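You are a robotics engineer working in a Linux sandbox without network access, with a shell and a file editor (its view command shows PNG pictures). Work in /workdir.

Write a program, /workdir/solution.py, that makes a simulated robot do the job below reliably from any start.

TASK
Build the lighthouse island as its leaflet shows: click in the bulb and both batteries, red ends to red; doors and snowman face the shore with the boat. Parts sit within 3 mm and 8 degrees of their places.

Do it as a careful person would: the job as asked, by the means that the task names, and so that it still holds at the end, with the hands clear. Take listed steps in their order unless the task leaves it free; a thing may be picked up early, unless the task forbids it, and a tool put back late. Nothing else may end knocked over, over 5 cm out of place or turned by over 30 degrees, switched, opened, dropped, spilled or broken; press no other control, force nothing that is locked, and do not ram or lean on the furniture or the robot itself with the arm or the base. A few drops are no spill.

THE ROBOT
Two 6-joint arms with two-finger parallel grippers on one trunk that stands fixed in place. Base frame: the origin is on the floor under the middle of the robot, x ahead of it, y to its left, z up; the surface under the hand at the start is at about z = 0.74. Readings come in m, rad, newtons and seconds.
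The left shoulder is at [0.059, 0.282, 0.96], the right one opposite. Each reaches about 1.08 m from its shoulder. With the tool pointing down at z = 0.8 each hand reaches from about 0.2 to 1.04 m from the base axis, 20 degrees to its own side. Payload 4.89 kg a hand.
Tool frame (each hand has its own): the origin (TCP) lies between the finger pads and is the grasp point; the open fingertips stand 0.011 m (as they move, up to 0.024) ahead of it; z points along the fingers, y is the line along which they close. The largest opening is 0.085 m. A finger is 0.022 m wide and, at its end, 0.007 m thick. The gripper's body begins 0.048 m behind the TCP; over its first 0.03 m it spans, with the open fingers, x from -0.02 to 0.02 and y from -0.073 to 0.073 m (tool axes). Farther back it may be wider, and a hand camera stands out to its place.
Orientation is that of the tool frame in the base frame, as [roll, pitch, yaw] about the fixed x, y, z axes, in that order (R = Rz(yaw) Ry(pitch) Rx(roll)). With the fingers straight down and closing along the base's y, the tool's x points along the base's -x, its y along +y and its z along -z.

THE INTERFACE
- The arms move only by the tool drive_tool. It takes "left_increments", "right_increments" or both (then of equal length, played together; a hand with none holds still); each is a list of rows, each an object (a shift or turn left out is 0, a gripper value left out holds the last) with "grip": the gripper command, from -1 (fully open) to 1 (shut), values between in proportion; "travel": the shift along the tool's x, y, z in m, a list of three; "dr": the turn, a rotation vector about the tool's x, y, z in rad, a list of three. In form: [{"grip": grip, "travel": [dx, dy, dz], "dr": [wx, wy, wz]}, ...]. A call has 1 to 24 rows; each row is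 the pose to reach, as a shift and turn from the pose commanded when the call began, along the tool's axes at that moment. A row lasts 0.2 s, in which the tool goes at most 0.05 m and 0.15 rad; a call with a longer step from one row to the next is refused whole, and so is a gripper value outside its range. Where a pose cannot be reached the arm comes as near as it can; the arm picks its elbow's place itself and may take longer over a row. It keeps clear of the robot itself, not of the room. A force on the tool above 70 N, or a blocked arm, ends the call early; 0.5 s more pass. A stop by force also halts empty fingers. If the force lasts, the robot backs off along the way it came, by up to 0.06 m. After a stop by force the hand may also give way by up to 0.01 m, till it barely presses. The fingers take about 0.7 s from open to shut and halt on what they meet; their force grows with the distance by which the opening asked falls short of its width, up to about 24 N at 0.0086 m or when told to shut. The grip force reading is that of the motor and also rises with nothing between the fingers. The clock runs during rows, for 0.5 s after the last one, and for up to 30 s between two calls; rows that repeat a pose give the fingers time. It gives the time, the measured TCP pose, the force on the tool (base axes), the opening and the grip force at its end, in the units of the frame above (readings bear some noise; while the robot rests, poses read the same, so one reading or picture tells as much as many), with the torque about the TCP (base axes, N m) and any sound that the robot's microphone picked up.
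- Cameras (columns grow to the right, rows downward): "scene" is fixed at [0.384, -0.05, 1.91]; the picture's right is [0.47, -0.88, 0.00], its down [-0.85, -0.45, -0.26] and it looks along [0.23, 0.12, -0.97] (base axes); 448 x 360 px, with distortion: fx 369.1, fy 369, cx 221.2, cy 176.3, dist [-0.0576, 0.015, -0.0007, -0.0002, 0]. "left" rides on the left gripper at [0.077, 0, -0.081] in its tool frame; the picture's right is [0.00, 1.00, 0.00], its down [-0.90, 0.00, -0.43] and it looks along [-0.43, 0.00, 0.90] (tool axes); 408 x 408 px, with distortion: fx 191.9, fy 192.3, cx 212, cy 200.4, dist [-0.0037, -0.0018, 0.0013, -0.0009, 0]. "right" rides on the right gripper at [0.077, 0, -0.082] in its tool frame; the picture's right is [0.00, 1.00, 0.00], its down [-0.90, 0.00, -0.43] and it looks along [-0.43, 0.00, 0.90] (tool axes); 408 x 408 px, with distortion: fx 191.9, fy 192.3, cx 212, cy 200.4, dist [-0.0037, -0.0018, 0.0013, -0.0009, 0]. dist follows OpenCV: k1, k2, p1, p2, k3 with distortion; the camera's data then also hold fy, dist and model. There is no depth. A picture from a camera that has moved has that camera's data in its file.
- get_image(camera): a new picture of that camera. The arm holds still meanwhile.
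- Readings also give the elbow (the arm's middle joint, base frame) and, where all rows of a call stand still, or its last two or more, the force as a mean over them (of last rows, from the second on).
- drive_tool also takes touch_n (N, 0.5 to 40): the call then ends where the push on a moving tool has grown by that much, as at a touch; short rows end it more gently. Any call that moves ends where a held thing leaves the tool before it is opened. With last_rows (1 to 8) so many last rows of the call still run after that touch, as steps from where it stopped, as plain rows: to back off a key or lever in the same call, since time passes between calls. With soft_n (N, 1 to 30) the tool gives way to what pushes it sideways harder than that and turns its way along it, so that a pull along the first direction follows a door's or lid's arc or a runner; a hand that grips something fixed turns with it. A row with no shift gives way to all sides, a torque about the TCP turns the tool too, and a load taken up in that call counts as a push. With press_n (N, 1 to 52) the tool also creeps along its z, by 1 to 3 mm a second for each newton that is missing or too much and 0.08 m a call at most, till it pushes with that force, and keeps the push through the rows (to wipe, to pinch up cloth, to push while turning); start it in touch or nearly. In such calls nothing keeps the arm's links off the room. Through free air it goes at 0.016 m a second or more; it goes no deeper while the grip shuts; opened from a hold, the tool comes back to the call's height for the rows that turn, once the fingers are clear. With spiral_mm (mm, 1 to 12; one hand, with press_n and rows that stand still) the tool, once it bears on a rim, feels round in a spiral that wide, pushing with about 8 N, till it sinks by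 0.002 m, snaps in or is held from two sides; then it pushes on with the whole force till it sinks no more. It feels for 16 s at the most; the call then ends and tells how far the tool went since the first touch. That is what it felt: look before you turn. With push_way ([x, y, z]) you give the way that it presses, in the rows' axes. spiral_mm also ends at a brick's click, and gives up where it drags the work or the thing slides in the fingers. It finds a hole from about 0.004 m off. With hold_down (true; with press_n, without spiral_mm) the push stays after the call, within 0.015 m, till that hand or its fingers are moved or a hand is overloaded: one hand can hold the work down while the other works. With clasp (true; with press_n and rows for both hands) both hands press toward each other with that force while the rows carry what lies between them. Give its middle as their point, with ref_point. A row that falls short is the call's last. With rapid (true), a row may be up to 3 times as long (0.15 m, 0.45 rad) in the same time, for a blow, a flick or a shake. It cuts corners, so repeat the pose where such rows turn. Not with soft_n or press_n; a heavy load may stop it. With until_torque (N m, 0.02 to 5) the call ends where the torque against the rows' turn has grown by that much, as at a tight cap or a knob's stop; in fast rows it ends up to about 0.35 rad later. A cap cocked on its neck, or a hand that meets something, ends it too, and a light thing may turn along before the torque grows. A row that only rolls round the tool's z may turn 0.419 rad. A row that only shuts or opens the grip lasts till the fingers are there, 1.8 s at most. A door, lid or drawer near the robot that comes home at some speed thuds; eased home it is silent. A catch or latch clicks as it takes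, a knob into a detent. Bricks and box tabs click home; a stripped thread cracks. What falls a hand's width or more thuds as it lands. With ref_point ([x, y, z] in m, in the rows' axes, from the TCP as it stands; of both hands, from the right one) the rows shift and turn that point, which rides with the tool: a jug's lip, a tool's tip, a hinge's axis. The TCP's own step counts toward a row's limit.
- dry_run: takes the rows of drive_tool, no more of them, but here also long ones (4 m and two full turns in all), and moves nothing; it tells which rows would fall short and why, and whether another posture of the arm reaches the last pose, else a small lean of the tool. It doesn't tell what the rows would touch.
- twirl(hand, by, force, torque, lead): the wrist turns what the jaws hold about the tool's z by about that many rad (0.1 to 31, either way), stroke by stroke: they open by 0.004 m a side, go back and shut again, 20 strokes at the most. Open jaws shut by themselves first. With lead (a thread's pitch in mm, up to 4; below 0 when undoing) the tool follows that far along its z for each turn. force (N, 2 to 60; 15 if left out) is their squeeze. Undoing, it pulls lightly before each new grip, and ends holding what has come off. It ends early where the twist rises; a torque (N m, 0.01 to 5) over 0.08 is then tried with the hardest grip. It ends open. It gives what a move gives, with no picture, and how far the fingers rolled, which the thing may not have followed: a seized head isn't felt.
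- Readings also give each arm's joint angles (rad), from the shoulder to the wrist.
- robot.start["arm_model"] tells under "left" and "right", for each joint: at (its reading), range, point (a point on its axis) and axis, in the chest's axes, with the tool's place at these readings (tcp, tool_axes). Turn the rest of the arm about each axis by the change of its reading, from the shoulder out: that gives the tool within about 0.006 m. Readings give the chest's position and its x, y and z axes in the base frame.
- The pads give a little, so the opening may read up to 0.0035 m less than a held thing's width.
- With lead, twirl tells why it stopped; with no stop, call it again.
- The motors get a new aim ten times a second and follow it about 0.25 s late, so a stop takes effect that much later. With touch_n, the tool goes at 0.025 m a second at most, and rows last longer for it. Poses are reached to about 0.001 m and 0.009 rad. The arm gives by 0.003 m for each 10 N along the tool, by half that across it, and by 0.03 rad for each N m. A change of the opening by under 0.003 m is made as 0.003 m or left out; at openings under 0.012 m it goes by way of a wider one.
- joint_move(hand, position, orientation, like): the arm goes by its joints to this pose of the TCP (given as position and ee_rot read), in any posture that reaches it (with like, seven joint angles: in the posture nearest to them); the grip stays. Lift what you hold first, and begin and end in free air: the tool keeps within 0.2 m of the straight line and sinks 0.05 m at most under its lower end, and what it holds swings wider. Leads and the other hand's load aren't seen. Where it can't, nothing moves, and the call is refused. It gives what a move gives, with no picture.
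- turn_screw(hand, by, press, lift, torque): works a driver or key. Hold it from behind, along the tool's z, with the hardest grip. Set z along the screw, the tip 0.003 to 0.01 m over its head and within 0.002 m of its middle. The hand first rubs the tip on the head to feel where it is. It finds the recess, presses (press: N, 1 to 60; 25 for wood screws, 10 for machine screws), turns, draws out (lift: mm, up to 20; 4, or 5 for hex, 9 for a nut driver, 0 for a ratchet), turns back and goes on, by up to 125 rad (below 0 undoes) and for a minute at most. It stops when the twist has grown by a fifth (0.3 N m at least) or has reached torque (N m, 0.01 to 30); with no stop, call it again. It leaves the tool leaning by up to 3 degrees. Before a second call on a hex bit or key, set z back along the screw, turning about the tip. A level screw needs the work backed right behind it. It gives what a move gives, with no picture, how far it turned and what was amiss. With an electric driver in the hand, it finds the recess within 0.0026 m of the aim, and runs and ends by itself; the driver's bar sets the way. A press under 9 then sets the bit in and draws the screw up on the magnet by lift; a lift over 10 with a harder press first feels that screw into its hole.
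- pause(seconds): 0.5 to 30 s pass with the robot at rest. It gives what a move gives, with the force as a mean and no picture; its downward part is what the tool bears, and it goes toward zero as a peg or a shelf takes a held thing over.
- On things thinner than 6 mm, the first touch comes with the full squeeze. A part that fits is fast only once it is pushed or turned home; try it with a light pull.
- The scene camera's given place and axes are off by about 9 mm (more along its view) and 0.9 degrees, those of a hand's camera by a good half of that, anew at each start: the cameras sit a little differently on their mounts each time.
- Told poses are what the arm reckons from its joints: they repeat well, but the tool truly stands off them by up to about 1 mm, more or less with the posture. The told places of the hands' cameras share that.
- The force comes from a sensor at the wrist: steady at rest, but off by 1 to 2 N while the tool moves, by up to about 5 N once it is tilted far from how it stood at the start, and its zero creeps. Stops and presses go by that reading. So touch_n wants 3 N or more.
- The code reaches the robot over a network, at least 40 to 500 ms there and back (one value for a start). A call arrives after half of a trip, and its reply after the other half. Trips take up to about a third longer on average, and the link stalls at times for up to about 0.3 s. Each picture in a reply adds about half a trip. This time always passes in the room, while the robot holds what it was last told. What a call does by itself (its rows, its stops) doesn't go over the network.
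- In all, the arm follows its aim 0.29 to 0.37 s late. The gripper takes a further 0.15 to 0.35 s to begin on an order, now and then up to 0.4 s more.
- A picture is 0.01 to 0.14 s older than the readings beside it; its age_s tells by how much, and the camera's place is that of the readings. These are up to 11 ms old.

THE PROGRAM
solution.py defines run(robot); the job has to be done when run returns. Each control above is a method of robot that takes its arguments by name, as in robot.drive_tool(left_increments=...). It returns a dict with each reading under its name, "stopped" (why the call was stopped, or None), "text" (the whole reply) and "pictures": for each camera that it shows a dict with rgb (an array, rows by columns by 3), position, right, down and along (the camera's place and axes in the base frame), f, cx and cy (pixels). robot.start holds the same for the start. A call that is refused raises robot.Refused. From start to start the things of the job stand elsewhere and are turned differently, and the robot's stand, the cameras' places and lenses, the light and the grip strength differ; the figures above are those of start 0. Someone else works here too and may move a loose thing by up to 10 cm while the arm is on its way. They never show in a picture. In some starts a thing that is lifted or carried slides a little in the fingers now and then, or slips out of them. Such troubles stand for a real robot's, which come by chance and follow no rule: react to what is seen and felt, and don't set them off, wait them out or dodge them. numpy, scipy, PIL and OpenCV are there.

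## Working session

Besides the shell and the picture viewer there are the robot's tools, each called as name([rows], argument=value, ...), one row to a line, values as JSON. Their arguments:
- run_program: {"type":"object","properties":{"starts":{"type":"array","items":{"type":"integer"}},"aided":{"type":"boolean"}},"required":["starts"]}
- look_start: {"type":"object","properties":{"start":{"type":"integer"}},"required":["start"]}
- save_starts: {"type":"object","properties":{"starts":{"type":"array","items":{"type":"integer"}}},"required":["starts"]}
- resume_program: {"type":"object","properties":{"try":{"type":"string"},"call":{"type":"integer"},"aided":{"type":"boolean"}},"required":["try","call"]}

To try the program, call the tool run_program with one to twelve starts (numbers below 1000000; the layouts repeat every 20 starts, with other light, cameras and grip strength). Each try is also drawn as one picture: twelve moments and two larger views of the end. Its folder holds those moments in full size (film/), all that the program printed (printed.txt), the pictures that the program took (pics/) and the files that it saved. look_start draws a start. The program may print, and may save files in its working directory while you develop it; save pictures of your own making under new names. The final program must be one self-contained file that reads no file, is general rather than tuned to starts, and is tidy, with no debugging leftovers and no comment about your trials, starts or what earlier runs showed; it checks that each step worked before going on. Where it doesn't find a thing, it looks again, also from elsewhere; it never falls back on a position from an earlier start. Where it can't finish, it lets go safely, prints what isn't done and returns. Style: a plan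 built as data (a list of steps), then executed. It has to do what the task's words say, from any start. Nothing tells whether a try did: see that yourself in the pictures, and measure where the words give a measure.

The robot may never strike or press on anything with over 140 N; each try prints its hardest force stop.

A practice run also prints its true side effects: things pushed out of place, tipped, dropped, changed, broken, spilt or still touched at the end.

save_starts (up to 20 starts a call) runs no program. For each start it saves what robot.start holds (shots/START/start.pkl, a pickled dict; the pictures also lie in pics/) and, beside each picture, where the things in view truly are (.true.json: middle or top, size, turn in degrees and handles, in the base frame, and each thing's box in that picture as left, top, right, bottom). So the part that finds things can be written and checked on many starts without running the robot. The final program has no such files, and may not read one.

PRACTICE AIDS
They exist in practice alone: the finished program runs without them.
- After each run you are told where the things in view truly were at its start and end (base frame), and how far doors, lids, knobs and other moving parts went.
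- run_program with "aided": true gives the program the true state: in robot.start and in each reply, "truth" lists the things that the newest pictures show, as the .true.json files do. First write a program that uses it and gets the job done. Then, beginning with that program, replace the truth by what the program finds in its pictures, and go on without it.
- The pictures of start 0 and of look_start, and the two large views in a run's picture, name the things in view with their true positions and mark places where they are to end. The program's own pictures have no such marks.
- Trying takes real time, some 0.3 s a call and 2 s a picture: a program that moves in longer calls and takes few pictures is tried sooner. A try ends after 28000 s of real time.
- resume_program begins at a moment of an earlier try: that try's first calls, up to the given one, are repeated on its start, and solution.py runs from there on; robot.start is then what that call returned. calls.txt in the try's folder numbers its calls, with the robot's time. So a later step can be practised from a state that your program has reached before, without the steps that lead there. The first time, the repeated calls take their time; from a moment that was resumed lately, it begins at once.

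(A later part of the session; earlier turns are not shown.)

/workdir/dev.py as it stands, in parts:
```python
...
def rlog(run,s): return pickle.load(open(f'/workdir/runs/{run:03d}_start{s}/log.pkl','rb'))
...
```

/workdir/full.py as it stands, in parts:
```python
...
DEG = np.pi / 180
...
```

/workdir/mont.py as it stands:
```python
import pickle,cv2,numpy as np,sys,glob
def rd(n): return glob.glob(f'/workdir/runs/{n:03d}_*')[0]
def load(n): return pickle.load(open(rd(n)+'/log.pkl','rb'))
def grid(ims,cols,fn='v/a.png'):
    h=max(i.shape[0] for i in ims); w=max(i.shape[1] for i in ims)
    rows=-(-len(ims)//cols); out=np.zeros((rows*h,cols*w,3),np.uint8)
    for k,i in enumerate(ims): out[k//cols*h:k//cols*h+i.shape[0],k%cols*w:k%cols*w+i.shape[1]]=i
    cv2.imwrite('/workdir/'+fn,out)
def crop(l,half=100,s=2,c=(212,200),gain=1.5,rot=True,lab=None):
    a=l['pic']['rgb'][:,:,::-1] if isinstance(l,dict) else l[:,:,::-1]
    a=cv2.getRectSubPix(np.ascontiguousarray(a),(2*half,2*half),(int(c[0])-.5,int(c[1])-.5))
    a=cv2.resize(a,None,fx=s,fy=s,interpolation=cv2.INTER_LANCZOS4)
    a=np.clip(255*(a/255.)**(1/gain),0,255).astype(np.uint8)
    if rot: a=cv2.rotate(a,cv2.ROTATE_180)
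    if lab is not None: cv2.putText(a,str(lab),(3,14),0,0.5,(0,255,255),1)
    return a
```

```bash
cd /workdir && sed -n 1,330p src/g_job.py
```

```text
# ---------------------------------------------------------------- the plan

# Where a part that lands on a rim is tried next, in mm along and across the camera's line of sight.
ALONG_FIRST = ((0, 0), (-1.3, 0), (1.3, 0), (0, 1.2), (0, -1.2), (-2.6, 0), (2.6, 0),
               (1.5, 1.6), (-1.5, -1.6), (1.5, -1.6), (-1.5, 1.6), (3.9, 0), (-3.9, 0))
ACROSS_FIRST = ((0, 0), (0, 1.2), (0, -1.2), (1.3, 0), (-1.3, 0), (0, 2.3), (0, -2.3),
                (1.5, 1.6), (-1.5, -1.6), (1.5, -1.6), (-1.5, 1.6), (2.6, 0), (-2.6, 0))


@dataclass(frozen=True, eq=False)
class Step:
    """A part, its place on the island, and the step it stands on.

    One that clicks in first rests `proud` above its place. From `drop` above that, a part glides home by itself."""
    name: str
    kind: Kind
    at: tuple
    on: str = None
    proud: float = 0
    drop: float = 3.2 * MM
    nudges: tuple = ALONG_FIRST
    gently: bool = False

    @property
    def seat(self):
        return frame(np.array(self.at) * MM)

    @property
    def turns(self):
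        count = 1 if self.kind.front else self.kind.symmetry or 24
        return np.arange(count) * 2 * np.pi / count


# The island's x runs toward the palms and its -y toward the shore with the boat.
# A part in its seat has its door or face to -y, and its red end or bow to +x.
PLAN = [
    Step("back battery", BATTERY, (21.4, 42.5, 36.8), proud=5.5 * MM, gently=True),
    Step("front battery", BATTERY, (21.4, 13.5, 36.8), proud=5.5 * MM, gently=True),
    Step("cottage", COTTAGE, (22, 28, 24)),
    Step("roof", ROOF, (22, 28, 55), on="cottage"),
    Step("widest ring", WIDEST, (-85, 18, 24)),
    Step("wide ring", WIDE, (-85, 18, 50), on="widest ring"),
    Step("medium ring", MEDIUM, (-85, 18, 76), on="wide ring"),
    Step("narrow ring", NARROW, (-85, 18, 102), on="medium ring"),
    Step("narrowest ring", NARROWEST, (-85, 18, 128), on="narrow ring"),
    Step("gallery", GALLERY, (-85, 18, 154), on="narrowest ring"),
    Step("bulb", BULB, (-85, 18, 166), on="gallery", proud=2 * MM, drop=2.4 * MM),
    Step("pane", PANE, (-85, 18, 166), on="gallery"),
    Step("dome", DOME, (-85, 18, 195), on="pane"),
    Step("back palm trunk", TRUNK, (106, 36, 24)),
    Step("front palm trunk", TRUNK, (100, -38, 24)),
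    Step("back palm crown", CROWN, (106, 36, 88), on="back palm trunk"),
    Step("front palm crown", CROWN, (100, -38, 88), on="front palm trunk"),
    Step("snowman", SNOWMAN, (-80, -46, 24)),
    Step("boat", BOAT, (0, -46, 24), drop=4.4 * MM, nudges=ACROSS_FIRST, gently=True),
]
STEPS = {step.name: step for step in PLAN}

# Places from which the table is first looked over, three pictures at a time: x, y and the tool's lean.
OVERVIEWS = [((0.52, 0.08, 0), (0.7, 0.16, 15), (0.7, -0.04, 15)),
             ((0.44, -0.08, 0), (0.62, -0.16, 15), (0.62, 0.28, 15))]

# Lines of sight past the fingers and their load, in the tool frame, the best first: ahead, and for a level hand aside.
AHEAD = np.array([far * unit((slant, 0, 1)) for far in (0.14, 0.165, 0.19, 0.23, 0.28) for slant in (-0.22, -0.4, 0)])
ASIDE = np.array([far * unit((slant, aside * side, 1)) for far in (0.165, 0.19, 0.23)
                  for slant, aside in ((-0.85, 0.6), (-0.65, 0.45), (-0.4, 0.2)) for side in (1, -1)])


# ---------------------------------------------------------------- looking

class Lookout:
    """Keeps the bench true to what the hands' cameras see."""

    def __init__(self, robot):
        self.hands = [Hand(robot, name) for name in ("left", "right")]
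        self.active = self.hands[0]
        self.bench = Bench()

    def park(self, hand):
        place = tool_pose((0.36, 0.52 * hand.side, TABLE + 0.29), 0)
        if gap(hand.tool, place) > 0.02:
            hand.travel(place, self.bench.relief())

    def use(self, hand):
        """Only one hand is over the work at a time."""
        for other in self.hands:
            if other is not hand:
                self.park(other)
        self.active = hand
        return hand

    def look_at(self, target, distance, hands=None, **choices):
        """A picture of the target from the handiest hand that can take one, or None."""
        relief = self.bench.relief()
        nearest = sorted(self.hands, key=lambda h: -h.side * target[1] - 0.15 * (h is self.active))
        for hand in hands or nearest:
            pose = hand.vantage(target, distance, relief, **choices)
            if pose is not None:
                self.use(hand).travel(pose, relief, OPEN)
                return hand.look()
        return None

    def look_down(self, places):
        """Pictures from high over the places."""
        views = []
        for x, y, lean in places:
            self.active.travel(tool_pose((x, y, TABLE + 0.31), 0, lean * DEG), self.bench.relief())
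            views.append(self.active.look())
        return views

    def survey(self):
        """Finds the leaflet, the island and the parts, and how each camera sits."""
        bench, views = self.bench, []
        for places in OVERVIEWS:
            self.use(self.hands[0])
            views += self.look_down(places)
            score, bench.leaflet = find_leaflet(views[-2:])
            places = [view.on_level([pixel], TABLE)[0] for view in views[-3:]
                      for pixel in seeds(view, "sand", 6)[:2]]
            trace("leaflet score", score)  # dev
            if score > 0.6 and places:
                bench.island = find_island(views[-3:], places, np.arange(12) * 30 * DEG)
                if self.calibrate(self.hands[0]):
                    break
        else:
            raise Missing("the island and its leaflet are not to be seen")
        self.sweep(half_table(1), self.hands[:1])
        if not self.calibrate(self.use(self.hands[1])):
            raise Missing("the right camera does not find the island")
        self.sweep(half_table(-1), self.hands[1:])
        bench.widen()

    def calibrate(self, hand):
        """Measures the camera's mount on the island; tells whether all pictures then agree."""
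        bench = self.bench
        for _ in range(3):
            middle = apply(bench.island, (0, 0, SAND - TABLE))
            views = [self.look_at(middle, distance, [hand], leans=(lean, lean - 10, lean + 10),
                                  yaws=(yaw + np.array([0, 15, -15, 30, -30])) * DEG)
                     for yaw, lean, distance in ((0, -20, 0.26), (90, 0, 0.22), (0, 25, 0.22), (-90, -5, 0.2))]
            views = [view for view in views if view]
            if len(views) > 1:
                mount, island = calibrate(views, bench.island)
                scores = [firm_support(view, ISLAND.mesh, island) for view in views]
                trace("mount", hand.name, untwist(mount) / MM, np.array(scores))  # dev
                if min(scores) > 0.35:
                    hand.mount, bench.island = mount, island
                    return True
            self.recover_island()
        return False

    def follow_island(self, views, covers=()):
        """Follows the island in close pictures, or looks for it anew; tells whether it has stayed about in place."""
        bench = self.bench
        covers = [*covers, *bench.buildings()]
        island = refine(ISLAND.mesh, bench.island, views, (0.003, 0.003, 0, 0, 0, 0.02), covers)
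        score = firm_support(views[0], ISLAND.mesh, island, covers)
        trace("island", (island - bench.island)[:2, 3] / MM, (yaw_of(island) - yaw_of(bench.island)) / DEG, score)  # dev
        if score > 0.32:
            bench.island = island
        return score > 0.32 or self.recover_island() < 4 * MM

    def recover_island(self):
        """Looks for the island round its last place; tells how far it has moved."""
        bench, before = self.bench, self.bench.island
        x, y = min(before[0, 3], 0.72) - 0.04, before[1, 3]
        views = self.look_down([(x, y - 0.05, 0), (x, y + 0.05, 0)])
        found = []
        for turn in (0, 30, -30, 60, -60, 180):
            island = find_island(views, [before[:3, 3]], yaw_of(before) + (turn + np.array([-10, 10])) * DEG)
            covers = [(step.kind.mesh, island @ pose) for step, pose in bench.built.items()]
            island = refine(ISLAND.mesh, island, views, (0.01, 0.01, 0, 0, 0, 0.05), covers, (7, 5, 4, 3, 2, 1.5))
            found.append((np.mean([firm_support(view, ISLAND.mesh, island, covers) for view in views]), island))
            if found[-1][0] > 0.5:
                break
        score, island = max(found, key=lambda f: f[0])
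        trace("island anew", score, (island - before)[:2, 3] / MM, wrap(yaw_of(island) - yaw_of(before)) / DEG)  # dev
        if score > 0.25:
            bench.island = island
        return gap(bench.island, before) + 0.1 * abs(wrap(yaw_of(bench.island) - yaw_of(before)))

    def sweep(self, places, hands=None, fallen=False, till=None, stray=None, heading=0):
        """Looks at the places one by one, or only till a part of the given kind shows."""
        for x, y, *_ in places:
            if till and self.bench.best(till):
                return
            for back in (0, 0.04, 0.08, 0.12, 0.16):
                view = self.look_at(np.array([x - back, y, TABLE]), 0.28, hands,
                                    yaws=(heading + np.array([0, 15, -15])) * DEG)
                if view:
                    self.bench.notice(view, fallen, stray)
                    break

    def places(self):
        """Places from which pictures cover the whole work area, the handiest first."""
        near, side = self.active.tool[:2, 3], self.active.side
        return sorted([self.bench.island[:2, 3], *half_table(1), *half_table(-1), *NEAR_RIM],
                      key=lambda place: np.linalg.norm(place - near) + (place[1] * side < -0.1))

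    def find(self, kind):
        """The part, looked for all over the table and from three sides if its place is not known."""
        for heading in (0, 90, -90):
            self.sweep(self.places(), fallen=True, till=kind, heading=heading)
        if self.bench.best(kind) is None:
            raise Missing(f"no {kind.name} is to be seen")
        return self.bench.best(kind)

    def refind(self, view, thing):
        """The thing as a close picture shows it; trouble if it is no longer there or lies another way."""
        kind, rest, covers = thing.kind, thing.rest, self.bench.bodies(thing)
        spots = [thing.spot]
        if not len(kind.mesh.hoops):
            spots.append(settle([view], kind, rest, thing.spot, 0.012, 15 * DEG * bool(rest.turns))[1])
        again = max((sharpen(view, kind, rest, spot, covers, (6, 4, 3, 2, 1.5, 1.5)) for spot in spots),
                    key=lambda t: t.score)
        trace("refind", kind.name, again.score, (again.spot - thing.spot)[:2, 3] / MM, wrap(yaw_of(again.spot) - yaw_of(thing.spot)) / DEG)  # dev
        others = [sharpen(view, kind, other, spot, covers) for other in kind.rests if again.score < 0.6
                  and other is not rest for spot in guesses(view, kind, other, thing.spot[2, 3], thing.spans)]
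        trace("others", [(kind.rests.index(o.rest), round(float(o.score), 2)) for o in others]) if others else 0  # dev
        if again.score < max([0.28, *(other.score - 0.05 for other in others)]):
            self.bench.dismiss(thing)
            self.bench.add(others)
            raise Trouble(f"the {kind.name} is not as it was seen", thing.spot[:3, 3])
        self.bench.forget(thing)
        self.bench.loose.insert(0, replace(again, faced=thing.faced and gap(again.spot, thing.spot) < 5 * MM))
        return self.bench.loose[0]

    def face(self, thing):
        """The thing with its door or face found, if that shows from a side that a camera can get to."""
        kind, found = thing.kind, None
        sides, unseen = list(DEGREES[::15]), kind.alike.astype(float)
        while sides:
            gains = np.maximum(np.cos(DEGREES - np.array(sides)[:, None]) - 0.81, 0) @ unseen
            if not gains.any():
                break
            headings = yaw_of(thing.spot) + np.array(sides) + 90 * DEG
            k = np.argmax(np.where(gains, 0.15 * gains - abs(wrap(headings - yaw_of(self.active.tool))) / 4, -9))
            side = sides.pop(k)
            view = self.look_at(thing.spot[:3, 3] + 0.02 * UP, 0.14, leans=(30, 20, 40, 12),
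                                yaws=headings[k] + np.array([0, -10, 10]) * DEG)
            if view is None:
                continue
            thing = self.refind(view, thing)
            turn, clarity, in_view = find_front(view, kind, thing.pose, self.bench.bodies(thing))
            unseen[in_view] = 0
            found = turn if clarity > kind.front.sure else found
            if clarity > 0.5 and not kind.symmetry and abs(wrap(turn - side)) > 25 * DEG:
                unseen[round(turn / DEG)] = 500
            elif clarity > kind.front.sure:
                break
        if found is not None:
            thing.spot, thing.faced = thing.spot @ frame(yaw=found), True
        return thing

    def find_built(self, step, views, covers=()):
        """The pose of a built part in the pictures, and how well it shows."""
        mesh, due = step.kind.mesh, self.bench.island @ self.bench.built[step]
        covers = [*covers, *self.bench.buildings(step)]
        ranges = np.array((0.004, 0.004, 0.002 * (len(views) > 1), 0, 0, 0.05 * bool(step.kind.symmetry)))
        poses = [refine(mesh, pose, views, ranges / 2, covers)
                 for pose in (due, *locate(views[0], mesh, due, due, ranges, covers))]
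        scores = [np.mean([support(view, mesh, pose, covers) for view in views]) for pose in poses]
        return poses[np.argmax(scores)], max(scores)

    def find_seat(self, step, views, covers):
        """Where the part goes: on its place, within the play of the part under it. None if the island has moved."""
        bench = self.bench
        if step.on is None:
            return bench.island @ step.seat if self.follow_island(views, covers) else None
        seat, under = bench.island @ step.seat, STEPS[step.on]
        pose, score = self.find_built(under, views, covers)
        trace("under", (inverse(bench.island) @ pose - under.seat)[:3, 3] / MM, score)  # dev
        if score < 0.3:
            if self.recover_island() > 2 * MM:
                return None
            raise Trouble(f"the {under.name} is not where it was", seat[:3, 3])
        off = (seat - pose)[:3, 3] * (1, 1, 0)
        place = pose[:3, 3] + unit(off) * min(np.linalg.norm(off), 0.6 * MM * (not step.proud))
        return frame(place + (step.at[2] - under.at[2]) * MM * UP, yaw=yaw_of(pose if under.kind.symmetry else seat))


# ---------------------------------------------------------------- handling

class Builder(Lookout):
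    def pick(self, route):
        """Takes the part as a picture from over it shows it, and measures how it sits in the fingers."""
        hand, grip, thing, kind = self.use(route.hand), route.grip, route.thing, route.thing.kind
        opening = min(grip.width * MM + route.slack, OPEN)
        grasp = thing.spot @ route.grasp
        height = apply(thing.pose, kind.mesh.points)[:, 2].max() - apply(grasp, (0, 0, tip_length(opening)))[2]
        hand.travel(shifted(grasp, (height + 0.022) * UP), self.bench.relief(), opening)
        faced, thing = thing.faced, self.refind(hand.look(), thing)
        if faced and not thing.faced:
            raise Trouble(f"the {kind.name} has been moved")
        grasp = thing.spot @ route.grasp
        hand.drive(hand.line(shifted(grasp, (height + 0.012) * UP), grasp), touch_n=7)
        if gap(hand.tool, grasp) > (0.002 if hand.stopped else 0.004):
            raise Trouble(f"the fingers met something beside the {kind.name}", grasp[:3, 3])
        hand.set_opening(0)
        trace("gripped", kind.name, hand.opening / MM, (hand.tool - grasp)[:3, 3] / MM, hand.force)  # dev
        self.bench.forget(thing)
        if abs(hand.opening - grip.width * MM) > 0.004:
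            hand.set_opening(max(opening, hand.opening + 4 * MM))
            hand.arrive(hand.line(shifted(grasp, (height + 0.03) * UP)))
            raise Trouble(f"the fingers missed the {kind.name}", grasp[:3, 3])
        view = hand.look()
        along = frame(thing.spot[:3, 3], yaw=yaw_of(view.tool))
        pose = shifted(thing.pose, along[:3, 1] * ((view.tool - along)[:3, 3] @ along[:3, 1]))
        before = pose  # dev
        pose = refine(kind.mesh, pose, [view], (0.002, 0.0005, 0, 0, 0, 0.02 * bool(thing.rest.turns)), pivot=along)
        trace("held", untwist(inverse(along) @ pose @ inverse(before) @ along)[[0, 1, 5]] / (MM, MM, DEG), support(view, kind.mesh, pose))  # dev
        hand.load = Load(thing, hand.opening, inverse(view.tool) @ pose, view.traced(kind.mesh, pose))

    def follow_load(self, hand, view):
        """Follows a load that has slid in the fingers; tells whether it has not turned in them."""
        load = hand.load
        mesh, due = load.thing.kind.mesh, view.tool @ load.pose
        steady = max(view.agreement(load.outline), support(view, mesh, due))
        trace("load", steady)  # dev
        if steady > 0.55:
            return True
        pivot = frame(apply(view.tool, (0, 0, 0.012)), yaw=yaw_of(view.tool))
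        sunk = [pose for pose in locate(view, mesh, due, pivot, (0.0005, 0, 0.012, 0, 0, 0)) if pose[2, 3] < due[2, 3]]
        turned = [pose for pose in locate(view, mesh, due, pivot, (0.006, 0, 0.012, 0, 0.5, 0))
                  if np.linalg.norm(untwist(inverse(due) @ pose)[3:]) > 5 * DEG]
        gains = [support(view, mesh, pose) - steady - doubt
                 for poses, doubt in ((sunk, 0.18), (turned, 0.36)) for pose in poses]
        if max(gains, default=0) <= 0:
            return True
        best = int(np.argmax(gains))
```

```bash
cd /workdir && sed -n 330,600p src/g_job.py; cat dev_main.py
```

```text
        best = int(np.argmax(gains))
        pose = (sunk + turned)[best]
        trace("  SLID", gains[best], untwist(inverse(pivot) @ pose @ inverse(due) @ pivot)[[0, 2, 4]] / (MM, MM, DEG))  # dev
        load.pose, load.outline = inverse(view.tool) @ pose, view.traced(mesh, pose)
        return best < len(sunk)

    def carry(self, hand, goal):
        """Brings the load to where the camera sees both it and its goal. A level hand looks from two places."""
        relief, tool, views = self.bench.relief(), goal @ inverse(hand.load.pose), []
        sights = ASIDE if is_level(tool) else AHEAD
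        stands = np.array([shifted(tool, goal[:3, 3] - target) for target in apply(tool, LENS[:3, 3] + sights)])
        costs = hand.costs(stands, relief, hand.cloud()) + np.linspace(0, 10, len(stands))
        while np.isfinite(costs.min()) and len(views) < 1 + is_level(tool):
            best = costs.argmin()
            hand.travel(stands[best], relief)
            views.insert(0, hand.look())
            angles = angle_between(sights, sights[best])
            costs += np.where(angles > 5 * DEG, -8 * angles, np.inf)
        return views

    def put_down(self, hand, *goals):
        """Sets the load down on bare table, in the goal pose if it can and else the way it lay, and looks at it."""
        load, relief = hand.load, self.bench.relief()
        kind, rest = load.thing.kind, load.thing.rest

        def tool_for(pose):
            tool = pose @ inverse(load.pose)
            return shifted(tool, max(0, TABLE + MM - apply(tool, hand.cloud())[:, 2].min()) * UP)

        def poses():
            yield from goals
            for spot in self.bench.free_spots(hand.tool[:3, 3])[:8]:
                turned = [spot @ frame(yaw=yaw) @ rest.pose for yaw in DEGREES[::30]]
                tools = np.array([tool_for(each) for each in turned])
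                costs = hand.costs(tools, relief, hand.cloud()) + 0.3 * hand.turning(tools)
                if np.isfinite(costs.min()):
                    yield turned[costs.argmin()]

        for pose in poses():
            views, place = self.carry(hand, pose), apply(pose, kind.mesh.middle)
            if views and is_bare(views[0], place, [(kind.mesh, views[0].tool @ load.pose)]):
                self.follow_load(hand, views[0])
                hand.approach(shifted(tool_for(pose), 0.025 * UP), relief)
                hand.lower(shifted(tool_for(pose), -0.007 * UP), gently=True)
                trace("put down", kind.name, place[:2], (hand.tool - tool_for(pose))[2, 3] / MM, lean_of(hand.tool) / DEG, hand.force)  # dev
                hand.look()  # dev
                hand.let_go(SLACK)
                hand.withdraw()
                spot = pose @ inverse(rest.pose)
                if spot[2, 2] > 0.999:
                    self.bench.add([Thing(kind, rest, spot, 0.4)])
                self.sweep([place], fallen=True)
                return
        raise Trouble(f"there is no room to put the {kind.name} down")

    def restage(self, thing, suits):
        """Moves the thing to a free spot, turned so that it suits; tells whether it could."""
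        relief = self.bench.relief(thing)
        for spot in self.bench.free_spots(thing.spot[:3, 3])[:8]:
            turned = [replace(thing, spot=spot @ frame(yaw=yaw)) for yaw in DEGREES[::30]]
            found = list(routes(self.hands, thing, thing.rest.grips, [t.pose for t in turned if suits(t)], relief))
            if found:
                route = min(found, key=lambda r: r.cost)
                trace("restage", thing.kind.name, route.hand.name, route.cost, spot[:2, 3])  # dev
                self.pick(route)
                self.put_down(route.hand, route.goal)
                return True
        return False

    def take_aim(self, step, route, turn):
        """Brings the load before its seat, and finds that in a picture of both."""
        hand, load, bench = route.hand, route.hand.load, self.bench
        for _ in range(3):
            views = self.carry(hand, bench.island @ step.seat @ turn)
            if not views:
                raise Trouble(f"the place for the {step.name} cannot be seen")
            if not self.follow_load(hand, views[0]):
                raise Trouble(f"the {step.name} has turned in the fingers")
            seat = self.find_seat(step, views, [(step.kind.mesh, view.tool @ load.pose) for view in views])
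            if seat is not None:
                return seat @ turn
            tool = shifted(bench.island @ step.seat @ turn @ inverse(load.pose), step.proud * UP)
            if np.isinf(hand.costs(tool[None], bench.relief(), jaw_cloud(route.grip, RELEASE))[0]):
                break
        raise Trouble("the island has been moved")

    def set_in(self, step, route):
        """Lowers the load into its seat. From a rim it is tried again close by; from anything higher, aimed anew."""
        hand, load, bench, seat = route.hand, route.hand.load, self.bench, None
        turn = frame(yaw=yaw_of(route.goal) - yaw_of(bench.island))
        for _ in range(4):
            before, seat = seat, self.take_aim(step, route, turn)
            hand.clicked = False
            if before is None or gap(before, seat) > 1.5 * MM:
                nudges = iter(np.array(step.nudges) * MM)
            for k, nudge in enumerate(islice(nudges, 5)):
                goal = shifted(seat, frame(yaw=yaw_of(hand.tool))[:3, :2] @ nudge) @ inverse(load.pose)
                if k:
                    raised = shifted(hand.aim, 0.008 * UP)
                    hand.arrive(hand.line(raised, shifted(goal, (raised - goal)[2, 3] * UP)))
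                else:
                    hand.approach(shifted(goal, 0.022 * UP), bench.relief())
                hand.lower(shifted(goal, (step.proud - 2.5 * MM) * UP), step.gently)
                stop = hand.stopped  # dev
                view = hand.look()
                if not is_level(goal) and not self.follow_load(hand, view):
                    raise Trouble(f"the {step.name} has turned in the fingers")
                height = (view.tool @ load.pose - seat)[2, 3] - step.proud
                trace("set", step.name, k, height / MM, (view.tool - goal)[:2, 3] / MM, hand.force, bool(stop), hand.clicked, lean_of(goal) / DEG, nudge / MM)  # dev
                if height < step.drop:
                    hand.let_go(RELEASE + MM)
                    bench.built[step] = inverse(bench.island) @ seat
                    bench.doubted.add(step)
                    bench.unclicked = step if step.proud else None
                    return
                if height > 12 * MM:
                    break
        raise Trouble(f"the {step.name} does not go in")

    def press(self, step):
        """Presses the part with shut fingers till it has clicked."""
        hand, relief = self.active, self.bench.relief()
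        seat = self.bench.island @ self.bench.built[step]
        tips = np.array([*seat[:2, 3], apply(seat, step.kind.mesh.points)[:, 2].max() + tip_length(0)])
        tools = np.array([tool_pose(tips, yaw_of(seat) + yaw * DEG) for yaw in (0, 90, 180, 270)])
        costs = hand.costs(frame(0.008 * UP) @ tools, relief, hand.cloud(0)) + 0.3 * hand.turning(tools)
        tool = tools[costs.argmin()]
        hand.travel(shifted(tool, 0.04 * UP), relief)
        hand.look()  # dev
        hand.set_opening(0)
        hand.arrive(hand.line(shifted(tool, 0.012 * UP)))
        hand.lower(shifted(tool, -0.002 * UP), gently=True)
        trace("touch", (hand.tool - tool)[:3, 3] / MM, hand.force, hand.clicked)  # dev
        for force in (12, 20, 28):
            hand.drive([hand.aim] * 5, press_n=force)
            trace("press", (hand.tool - tool)[:3, 3] / MM, hand.force, hand.clicked)  # dev
            height = (hand.tool - tool)[2, 3]
            if hand.clicked or height < -4 * MM:
                break
        hand.aim = hand.tool
        hand.arrive(hand.line(shifted(tool, 0.035 * UP)))
        self.bench.unclicked = None
        if not hand.clicked:
            self.bench.loosen(step, shifted(seat, max(height, 0) * UP))
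            raise Trouble(f"the {step.name} does not click in")

    def fit(self, step):
        """One go at a step: it sets the part in, or else stands it up or moves things so that the next go can."""
        thing, bench = self.find(step.kind), self.bench
        trace("thing", step.kind.rests.index(thing.rest), thing.spot[:3, 3], thing.score)  # dev
        unfaced = step.kind.front and not thing.faced and not thing.rest.onward
        if unfaced:
            thing = self.face(thing)
            unfaced = not thing.faced
        relief, seat = bench.relief(thing), shifted(bench.island @ step.seat, step.proud * UP)
        goals = [seat @ frame(yaw=turn) for turn in step.turns if not unfaced]

        def ways(lying):
            if lying.rest.onward:
                return rightings(self.hands, lying, spots, relief)
            return list(routes(self.hands, lying, lying.rest.finals, goals, relief))

        spots = bench.free_spots(thing.spot[:3, 3])[:3] if thing.rest.onward else []
        route = min(ways(thing), key=lambda r: r.cost + 0.5 * (r.hand is not self.active), default=None)
        if route:
            trace("route", route.hand.name, route.cost, yaw_of(route.thing.spot @ route.grasp) / DEG, lean_of(route.grasp) / DEG, angle_between(route.goal[:3, 2], UP) / DEG, route.slack / MM)  # dev
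            self.pick(route)
            if thing.rest.onward:
                self.put_down(route.hand, route.goal)
            else:
                self.set_in(step, route)
        elif not self.restage(thing, lambda lying: unfaced or ways(lying)):
            near = sorted((other for other in bench.loose if other is not thing), key=lambda t: gap(t.spot, thing.spot))
            if not any(gap(other.spot, thing.spot) < 0.1 and self.restage(other, bool) for other in near[:3]):
                bench.dismiss(thing)
                raise Trouble(f"the {step.kind.name} cannot be got at", thing.spot[:3, 3])

    def check(self, step):
        """Looks at a built part, from more sides if in doubt. One that is seen out of place counts as loose again."""
        bench, kind, wrong = self.bench, step.kind, 0
        for aside in (0, 70, -70):
            due = bench.island @ bench.built[step]
            heading = yaw_of(due) + (90 + aside / 4) * DEG if kind.front else yaw_of(self.active.tool) + aside * DEG
            view = self.look_at(apply(due, kind.mesh.middle), 0.16, leans=(20, 30, 10, 0),
                                yaws=heading + np.array([0, 15, -15, 30, -30]) * DEG)
            if view is None or (step.on is None and not self.follow_island([view])):
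                continue
            pose, score = self.find_built(step, [view])
            miss = untwist(inverse(bench.island @ bench.built[step]) @ pose)
            trace("check", step.name, miss[[0, 1, 5]] / (MM, MM, DEG), score)  # dev
            if score < 0.4:
                continue
            right = np.linalg.norm(miss[:2]) < 2.7 * MM and abs(miss[5]) < 4.5 * DEG
            if kind.front:
                turn, clarity, in_view = find_front(view, kind, pose, bench.buildings(step))
                if not in_view[0] and clarity < kind.front.sure:
                    continue
                right &= clarity > 0.35 and abs(turn) < 5 * DEG
            if right:
                bench.built[step] = inverse(bench.island) @ pose
                return
            wrong += 1
            if wrong > 1 and not step.proud:
                bench.loosen(step, pose)
                raise Trouble(f"the {step.name} is out of place")
        trace("CHECK FAILED")  # dev
        if self.recover_island() > 4 * MM:
            raise Trouble("the island has been moved")
        for place in self.places():
            self.sweep([place], fallen=True, stray=kind)
            strays = sum(thing.kind is kind and thing.score > bench.SURE for thing in bench.loose)
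            if strays > sum(other.kind is kind for other in PLAN if other not in bench.built):
                del bench.built[step]
                raise Trouble(f"the {step.name} has not stayed in its place", bench.island[:3, 3])

    def work(self):
        """Takes the steps in order, each till it is done and checked. After trouble it looks at what has changed."""
        bench, goes, places = self.bench, Counter(), []
        while bench.undone() and max(goes.values(), default=0) < 16:
            step = bench.undone()[0]
            goes[step] += 1
            self.mark(step)  # dev
            try:
                if self.active.load:
                    self.put_down(self.active)
                while places:
                    self.sweep([places.pop()], fallen=True)
                if step not in bench.built:
                    self.fit(step)
                elif step is bench.unclicked:
                    self.press(step)
                else:
                    self.check(step)
                    bench.doubted.remove(step)
            except Missing:
                raise
            except Trouble as trouble:
                print(f"{step.name}: {trouble}")
                trace("TROUBLE", trouble)  # dev
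                if trouble.place is not None:
                    places.append(trouble.place)
                    if np.linalg.norm((trouble.place - bench.island[:3, 3])[:2]) < 0.17:
                        bench.doubt()

    def mark(self, step): pass  # dev
    def leave(self):
        """Puts down what is still held and takes both hands away from the work."""
        for hand in sorted(self.hands, key=lambda h: h is not self.active):
            try:
                if hand.load:
                    self.put_down(hand)
                self.park(hand)
            except Trouble as trouble:
                print(trouble)


def run(robot):
    builder = Builder(robot)
    robot.builder = builder  # dev
    try:
        builder.survey()
        trace("loose", [(t.kind.name, round(float(t.score), 2)) for t in builder.bench.loose])  # dev
        builder.work()
        if not builder.bench.undone():
            builder.bench.doubt()
            builder.work()
    except Trouble as trouble:
        print(trouble)
    builder.leave()
    left = [step.name for step in builder.bench.undone()]
    print("Not done: " + ", ".join(left) if left else "The lighthouse island is built.")
import sys; sys.path.insert(0,'/workdir')
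import full,numpy as np
from full import *
from devlog import *
MODE=open('/workdir/mode.txt').read().split()
TESTS=[('widest ring',95),('wide ring',150),('medium ring',150),('narrow ring',95),('narrowest ring',130),('gallery',130),('dome',110),('pane',85),
       ('back palm trunk',80),('snowman',85),('boat',75),('back palm crown',120),('back palm crown',125),('gallery',140)]
def tumble(b,name,tilt,rng):
    step=STEPS[name]; kind=step.kind; B=b.bench; thing=B.best(kind); relief=B.relief(thing)
    if thing is None or thing.rest.onward: return
    spots=B.free_spots(np.array([0.55,thing.spot[1,3]*0.6,TABLE]))[:2]; spin=90 if kind in(BOAT,ROOF) else 0
    for t in range(tilt,60,-10):
      for h in (0.005,0.015,0.03,0.045):
        goals=[s@frame((0,0,h),yaw=y)@tilted(kind.mesh,t,spin) for s in spots for y in rng.permutation(DEGREES[::30])[:6]]
        R=list(routes(b.hands,thing,thing.rest.grips,goals,relief))
        if R: break
      if R: break
    else: trace('TUMBLE none',name); return
    r=min(R,key=lambda r:r.cost); b.pick(r); hand=r.hand; tool=r.goal@inverse(hand.load.pose)
    b.carry(hand,r.goal); hand.travel(tool,B.relief()); trace('TUMBLE',name,t,h,r.goal[:2,3]); hand.let_go(0.03); hand.withdraw()
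    b.sweep([r.goal[:3,3]],fallen=True)
    for go in range(6):
        b.mark(step)
        try:
            if b.active.load: b.put_down(b.active)
            if kind in B.lacking(0):
                for p in b.places()[:3]:
                    if kind in B.lacking(0): b.sweep([p],fallen=True)
            if kind in B.lacking(0): trace('RESULT lost',name); return
            B.loose.sort(key=lambda t:-t.score-0.3*bool(t.rest.onward)); thing=B.best(kind)
            if not thing.rest.onward: trace('RESULT upright',name,go,thing.spot[:2,3],thing.score); return
            b.fit(step)
        except Trouble as e:
            trace('TROUBLE',e)
            if e.place is not None and not b.active.load: b.sweep([e.place],fallen=True)
    trace('RESULT gave up',name)
def run(robot):
    robot=Logged(robot); states={}; last=[None]
    full.print=lambda *a: (full.trace('PRINT',*a), print(*a) if str(a[0]).startswith(('Not done','The light')) else None)
    def mark(b,step):
        states.setdefault(step.name,(len(robot.log)-1,dump(b))); states['@%d'%(len(robot.log)-1)]=(len(robot.log)-1,dump(b)) if step is last[0] else None
        if step is not last[0]: full.trace('==',step.name,len(robot.log)-1)
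        last[0]=step
    aim=full.Builder.take_aim
    rng=np.random.default_rng(int(robot.start['pictures']['left']['rgb'].sum()))
    todo=set(rng.choice([s.name for s in full.PLAN],int(MODE[1]),replace=False))
    def dropping(b,step,route,turn):
        if step.name in todo:
            todo.remove(step.name); h=route.hand; relief=b.bench.relief()
            tool=route.goal@full.inverse(h.load.pose)
            legs=h.path(h.aim,full.shifted(tool,0.05*full.UP),relief,h.cloud())
            if legs:
                rows=[h.rows(l) for l in legs]; n=len(rows[0]); rows=rows[0]+rows[1]
                k=max(n,int(n+(len(rows)-n)*rng.uniform(0.0,1.0))-3)
                full.trace('DROP',step.name,rows[k][:3,3])
                load,h.load=h.load,None
                if k>20: h.drive(rows[:k-8]); rows=rows[k-8:]; k=8
                h.drive(rows[:k+4],min(load.width+0.008,full.OPEN),k); h.load=load
                h.set_opening(0)
        return aim(b,step,route,turn)
    full.Builder.mark=mark; full.Builder.take_aim=dropping
    try:
        if MODE[0]=='tumble':
            b=robot.builder=Builder(robot); b.survey()
            for k in rng.permutation(len(TESTS))[:int(MODE[2])]:
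                b.mark(STEPS[TESTS[k][0]])
                try: tumble(b,*TESTS[k],rng)
                except Trouble as e:
                    trace('TROUBLE!',e)
                    if b.active.load: b.put_down(b.active)
        else: full.run(robot)
        states['end']=(len(robot.log)-1,dump(robot.builder))
    except Exception as e:
        print(repr(e)); full.trace(traceback.format_exc())
    finally: robot.save(states={k:v for k,v in states.items() if v}); full.Builder.take_aim=aim
```

```bash
cd /workdir && cat seg.sh; . ./seg.sh; echo "--- start 8"; seg 20 8 46 76; echo "--- start 12"; seg 20 12 231 262; cat sh.py; cat devlog.py
```

```text
seg () 
{ 
    sed 's/^    \[pic \([0-9]*\) \(.\).*/#\1\2/' runs/$(printf %03d $1)_start$2/trace.txt | tr -s ' ' | awk '/^#/{printf "%s ",$0;next}{print}' | awk -v a=$3 -v b=$4 '{if(match($0,/#[0-9]+[lr] [^#]*$/)){p=substr($0,RSTART+1)+0}} p>=a&&p<=b' | cut -c1-170
}
--- start 8
#38r #40r #42r #44r #46r #48r == dome 48
#50r refind dome 0.58 [-0.43 0.18] 0.
others [(1, 0.18)]
gripped dome 12. [ 0.37 -0.14 1.09] [ 1.9 -0.1 4.8]
#53r held [0.21 0.02 0. ] 0.56
#55r TROUBLE! the right hand was stopped on its way: stopped in row 7 (right hand): the force on the tool passed its limit at 70 N (the readings are from after the stop);
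#58r bare 289 0.57
#60r bare 287 0.99
load 0.76
put down dome [ 0.57 -0.34] -1. 41.83 [ 2.7 -0.5 2.7]
#64r #68r == snowman 68
#70r refind snowman 0.56 [ 0.12 -0.65] 0.
others [(1, 0.29), (1, 0.25), (1, 0.29)]
gripped snowman 18.5 [ 0.22 -0.49 -0.02] [1.2 0.2 1.2]
#73r held [-0.27 -0.09 0. ] 0.57
#75r TUMBLE snowman 85 0.01 [ 0.46 -0.42]
--- start 12
#227l #231l RESULT upright widest ring 1 [0.51 0.07] 0.68
== snowman 231
#234r refind snowman 0.58 [-1.14 0.49] 0.
others [(1, 0.29)]
gripped snowman 18.8 [-0.72 0.54 0.34] [-0.4 0.5 0.4]
#237r held [0.01 0.41 0. ] 0.59
#239r #241r lag 0 [ 2.07 -0.35 0.56] [-0.07 -0.76 -0.12]
lag 1 [1.26 0.74 0.25] [ 0.02 -1.28 -0.3 ]
TROUBLE! the right hand was stopped on its way: stopped in row 2 (right hand): the force on the tool passed its limit at 70 N (the readings are from after the stop); the 
lag 0 [ 0.84 -0.41 -2.07] [-0.88 0.81 0.04]
lag 1 [ 0.74 -0.51 -2.06] [-0.88 0.81 0.04]
#248r bare 289 1.
load 0.8
put down snowman [ 0.55 -0.11] -0.97 9.8 [-0.5 0.9 1. ]
#252r #256r == wide ring 256
#259l refind wide ring 0.44 [1.45 0.11] 0.
gripped wide ring 51.6 [ 0.17 -0.35 0.45] [ 1.2 -1.5 0.2]
#262l held [0. 0.07 0. ] 0.63
# sh.py run:start:i,j,k ... -> v/a.png
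import sys
from dev import *
out=[]; size=int(sys.argv[1])
for spec in sys.argv[2:]:
    r,s,ii=spec.split(':'); D=rlog(int(r),int(s)); b=state(D,list(D['states'])[-1])
    for i in ii.split(','):
        i=pics(D,int(i),int(i)+30)[0]
        a=show(pic(D,i,b),size); cv2.putText(a,f'{s}#{i}',(3,14),0,0.5,(255,255,255),1); out.append(a)
grid(out,max(1,min(len(out),1330//size)))
# development only: records every reply of the robot, and the builder's state at each step
import pickle,time,io,traceback,sys
import full
class Logged:
    def __init__(s,robot):
        s.r=robot; s.start=robot.start; s.Refused=robot.Refused; s.log=[('start',{},robot.start)]; s.t0=time.time()
    def __getattr__(s,name):
        f=getattr(s.r,name)
        def call(**kw):
            try: r=f(**kw)
            except s.Refused as e: s.log.append((name,kw,{'refused':str(e)})); raise
            s.log.append((name,kw,r))
            if name=='get_image': full.TRACE.append('    [pic %d %s]'%(len(s.log)-1,kw['camera']))
            return r
        return call
    def save(s,**extra):
        pickle.dump(dict(log=s.log,wall=(s.t0,time.time()),**extra),open('log.pkl','wb'))
        open('trace.txt','w').write('\n'.join(full.TRACE)+'\n')
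def registry():
    R={}
    for n,k in vars(full).items():
        if isinstance(k,full.Kind):
            R["K"+n]=k; R["M"+n]=k.mesh
            for i,r in enumerate(k.rests): R['R%s%d'%(n,i)]=r
    for s in full.PLAN: R['S'+s.name]=s
    return R
def dump(b):
    R={id(v):k for k,v in registry().items()}; R[id(b.hands[0].robot)]='robot'; f=io.BytesIO()
    class P(pickle.Pickler):
        def persistent_id(s,o): return R.get(id(o))
    P(f).dump(b); return f.getvalue()
def undump(data,robot):
    R=registry(); R['robot']=robot
    class U(pickle.Unpickler):
        def persistent_load(s,k): return R[k]
    return U(io.BytesIO(data)).load()
```

```bash
cd /workdir && cat dev.py; cat > t40.py <<'E'
import sys
from dev import *
D=rlog(int(sys.argv[1]),int(sys.argv[2]))
for i in range(int(sys.argv[3]),int(sys.argv[4])):
    n,kw,r=D['log'][i]
    h='right' if 'right_increments' in kw or kw.get('camera')=='right' else 'left'
    if n=='get_image': print(i,'pic',h); continue
    print(i,n,h,len(kw.get(h+'_increments',[])),np.round(r[h+'_position'],3),np.round(np.array(r[h+'_ee_rot'])/DEG),np.round(r[h+'_ft_force'],1),np.round(r[h+'_width'],4),np.round(r[h+'_joint angles'],2),(r['stopped'] or '')[:60])
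E
python t40.py 20 8 51 60; python t40.py 20 12 238 250
```

```text
# offline helpers on top of full.py
from full import *
import pickle,glob,json
from mont import grid,crop,load
np.set_printoptions(precision=3,suppress=True,linewidth=160)
def overlay(v,items,size=400,half=None,gain=1.4,rot=True,covers=(),c=None,lab=None):
    us=[];U=[]
    for m,T in items:
        us.append(v.outline(m,T,covers,spacing=2).pixels); U.append(v.pixels(apply(T,m.points)))
    if c is None:
        U=np.concatenate(U); c=np.round((U.min(0)+U.max(0))/2).astype(int)
        if half is None: half=min(260,int((U.max(0)-U.min(0)).max()/2*1.2+8))
    s=size/(2*half+1)
    a=cv2.getRectSubPix(np.ascontiguousarray(v.rgb[:,:,::-1].astype(np.uint8)),(2*half+1,2*half+1),(float(c[0]),float(c[1])))
    a=cv2.resize(a,(size,size),interpolation=cv2.INTER_LANCZOS4); a=np.clip(255*(a/255.)**(1/gain),0,255).astype(np.uint8)
    for u in us:
        for p in (u-c+half+0.5)*s-0.5: cv2.circle(a,tuple(np.round(p*16).astype(int).tolist()),9,(0,255,255),-1,cv2.LINE_AA,4)
    a=cv2.rotate(a,cv2.ROTATE_180) if rot else a
    if lab is not None: cv2.putText(a,str(lab),(3,14),0,0.45,(255,255,255),1)
    return a
M0=dict(left=twist(np.array([-5.71,-1.55,-.87,4.8,3.3,10.8])*1e-3),right=twist(np.array([3.15,5.16,-4.68,5.8,7.3,3.3])*1e-3))
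def P(x,y,w=0,z=740): return frame(np.array([x,y,z])*MM,yaw=w*DEG)
K0=dict(base=(ISLAND,P(646.3,70.7,44.7)),r1=(WIDEST,P(581.3,403.9)),r2=(WIDE,P(953.5,420.9)),r3=(MEDIUM,P(666.5,462)),r4=(NARROW,P(506.6,320.6)),r5=(NARROWEST,P(849.4,213.6)),gal=(GALLERY,P(762.6,363.9)),dome=(DOME,P(841.9,401.2)),pane=(PANE,P(927.3,317.5)),cot=(COTTAGE,P(639.9,-185.1,161.3)),roof=(ROOF,P(745.2,-168.5,-97.2)),trunk=(TRUNK,P(784.1,-371.7)),snow=(SNOWMAN,P(852.6,-225.1,142)),boat=(BOAT,P(866.9,-118.1,84.1)),bat=(BATTERY,P(838.6,27.6,76.3)),bulb=(BULB,P(886.1,-39.8,165.9)),crown=(CROWN,P(659.8,-299.5,-154.4)))
def rlog(run,s): return pickle.load(open(f'/workdir/runs/{run:03d}_start{s}/log.pkl','rb'))
def views_of(D,mounts=None):
    st=D['log'][0][2]; tint={h:View(st['pictures'][h],np.eye(4),OPEN).tint for h in ('left','right')}; out=[]
    for tag,h,i in D['views']:
        v=View(D['log'][i][2]['pictures'][h],np.eye(4) if mounts is None else mounts[h],OPEN,tint[h]); v.tag,v.hand,v.truth=tag,h,D['log'][i][2].get('truth'); out.append(v)
    return out
def show(v,size=300): return cv2.resize(cv2.rotate(v.rgb[:,:,::-1].astype(np.uint8),cv2.ROTATE_180),(size,size),interpolation=cv2.INTER_AREA)
NAMES={'widest tower ring':WIDEST,'wide tower ring':WIDE,'medium tower ring':MEDIUM,'narrow tower ring':NARROW,'narrowest tower ring':NARROWEST,'lighthouse gallery':GALLERY,'lantern pane':PANE,'lantern dome':DOME,'keeper cottage':COTTAGE,'cottage roof':ROOF,'palm trunk':TRUNK,'palm crown':CROWN,'little rowboat':BOAT,'beacon bulb':BULB,'sand snowman':SNOWMAN}
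def prepared(run,s):
    D=rlog(run,s); V=views_of(D); O=V[:3]; b=Bench()
    places=[v.on_level([p],TABLE)[0] for v in O for p,_ in seeds(v,'sand',6)[:2]]
    sc,I=find_large(O,ISLAND,[p for p in places if abs(p[1])<.6 and p[0]<1.1],np.arange(12)*30*DEG)
    sl,Lf=find_large(O[1:],LEAFLET,[np.array([x,y,TABLE]) for x in (.7,.85,1.0) for y in (-.15,.15)],np.array([-10,0,10])*DEG)
    for h in ('left','right'):
        M,I=calibrate([v for v in V if v.hand==h and v.tag=='cal'],I)
        for v in V:
            if v.hand==h: v.mount(M)
    b.island=I; b.leaflet=refine(LEAFLET.mesh,Lf,O,[.02,.02,0,0,0,.1],reaches=(10,8,6,4,3,2))
    return b,V
from devlog import undump
class _R: pass
def state(D,name): return undump(D['states'][name][1],_R())
def pic(D,i,b=None):
    b=b or state(D,list(D['states'])[0]); n,kw,r=D['log'][i]; h=[x for x in b.hands if x.name==kw['camera']][0]
    op=[r for n,k,r in D['log'][:i] if n!='get_image' and 'refused' not in r][-1][h.name+'_width']
    return View(r['pictures'][h.name],h.mount,op,h.tint)
def pics(D,a,b): return [i for i in range(a,min(b+1,len(D['log']))) if D['log'][i][0]=='get_image']
def calls(D,a,b):
    for i,(n,kw,r) in enumerate(D['log']):
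        if a<=i<=b:
            if n!='drive_tool' or 'refused' in r: print(i,n,r.get('refused','')); continue
            k=[k for k in kw if 'increments' in k][0]; h=k.split('_')[0]
            print(i,h[0],len(kw[k]),(np.array(kw[k][-1]['travel'])*1e3).round(1),{a:b for a,b in kw.items() if a!=k},r['clock'],(np.array(r[h+'_position'])*1e3).round(1),r[h+'_ft_force'],r[h+'_ft_torque'],r[h+'_width'],(r['stopped'] or '')[:60],r['text'].split('heard')[1][:30] if 'heard' in r['text'] else '')
51 drive_tool right 3 [ 0.319 -0.032  0.785] [-180.   42.  180.] [ 1.8 -0.1  2.2] 0.0257 [0.98 0.61 0.   2.42 3.48 2.16 0.84] 
52 drive_tool right 1 [ 0.319 -0.032  0.786] [-180.   42.  180.] [ 1.9 -0.1  4.8] 0.012 [0.99 0.6  0.   2.42 3.48 2.16 0.84] 
53 pic right
54 drive_tool right 23 [ 0.62  -0.349  0.78 ] [-179.  -68.  149.] [-3.5  3.3 -2.5] 0.012 [-0.23  1.06  0.    1.06  0.95  1.31  0.12] 
55 pic right
56 drive_tool right 7 [ 0.598 -0.335  0.769] [179. -67. 151.] [-3.8  3.6 -2.2] 0.012 [-0.22  1.01  0.    1.18  1.05  1.29  0.12] stopped in row 7 (right hand): the force on the tool passed 
57 drive_tool right 20 [ 0.547 -0.42   0.812] [180.  42. 180.] [1.6 0.1 1.5] 0.012 [-0.43  0.55  0.    2.6   3.83  1.29 -0.32] 
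58 pic right
59 drive_tool right 9 [ 0.568 -0.339  0.812] [-180.   42.  150.] [2.  0.1 1.5] 0.012 [0.08 0.56 0.   2.39 3.59 1.96 0.47] 
238 drive_tool right 18 [ 0.624 -0.085  0.806] [-179.  -75.  119.] [-0.3 -1.   0.7] 0.0188 [-0.    0.93  0.    1.36  1.2   0.58  0.42] 
239 pic right
240 drive_tool right 11 [ 0.483 -0.19   0.836] [180. -75. 120.] [-0.8 -0.8  0.9] 0.0188 [-0.2   0.63  0.    1.86  1.31  0.76  0.29] 
241 pic right
242 drive_tool right 10 [ 0.558 -0.128  0.77 ] [180. -74. 120.] [-1.2 -0.5  4.1] 0.0188 [-0.07  0.86  0.    1.63  1.39  0.65  0.38] 
243 drive_tool right 1 [ 0.559 -0.128  0.769] [179. -74. 121.] [-2.3  0.2  6.6] 0.0188 [-0.07  0.86  0.    1.62  1.4   0.65  0.39] 
244 drive_tool right 2 [ 0.56  -0.128  0.768] [-179.  -74.  119.] [-1.6  2.  -1.5] 0.0188 [-0.07  0.86  0.    1.63  1.41  0.65  0.4 ] stopped in row 2 (right hand): the force on the tool passed 
245 drive_tool right 19 [ 0.586 -0.114  0.805] [179.   9. 180.] [-0.4  0.4  0. ] 0.0188 [0.32 0.51 0.   1.94 2.61 1.6  0.32] 
246 drive_tool right 1 [ 0.586 -0.114  0.805] [179.   9. 180.] [-0.6  0.4 -0.1] 0.0188 [0.32 0.51 0.   1.94 2.61 1.6  0.32] 
247 drive_tool right 2 [ 0.586 -0.112  0.804] [ 180.   10. -180.] [-0.7  0.6  0.3] 0.0188 [0.33 0.52 0.   1.94 2.62 1.62 0.32] 
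248 pic right
249 drive_tool right 5 [ 0.545 -0.113  0.812] [ 180.   10. -180.] [-0.6  0.8  0.4] 0.0188 [0.35 0.44 0.   2.04 2.64 1.62 0.35] 
```

```bash
cd /workdir && python sh.py 440 20:8:53,55,58 20:12:239,241,248
```

```text
(no output)
```

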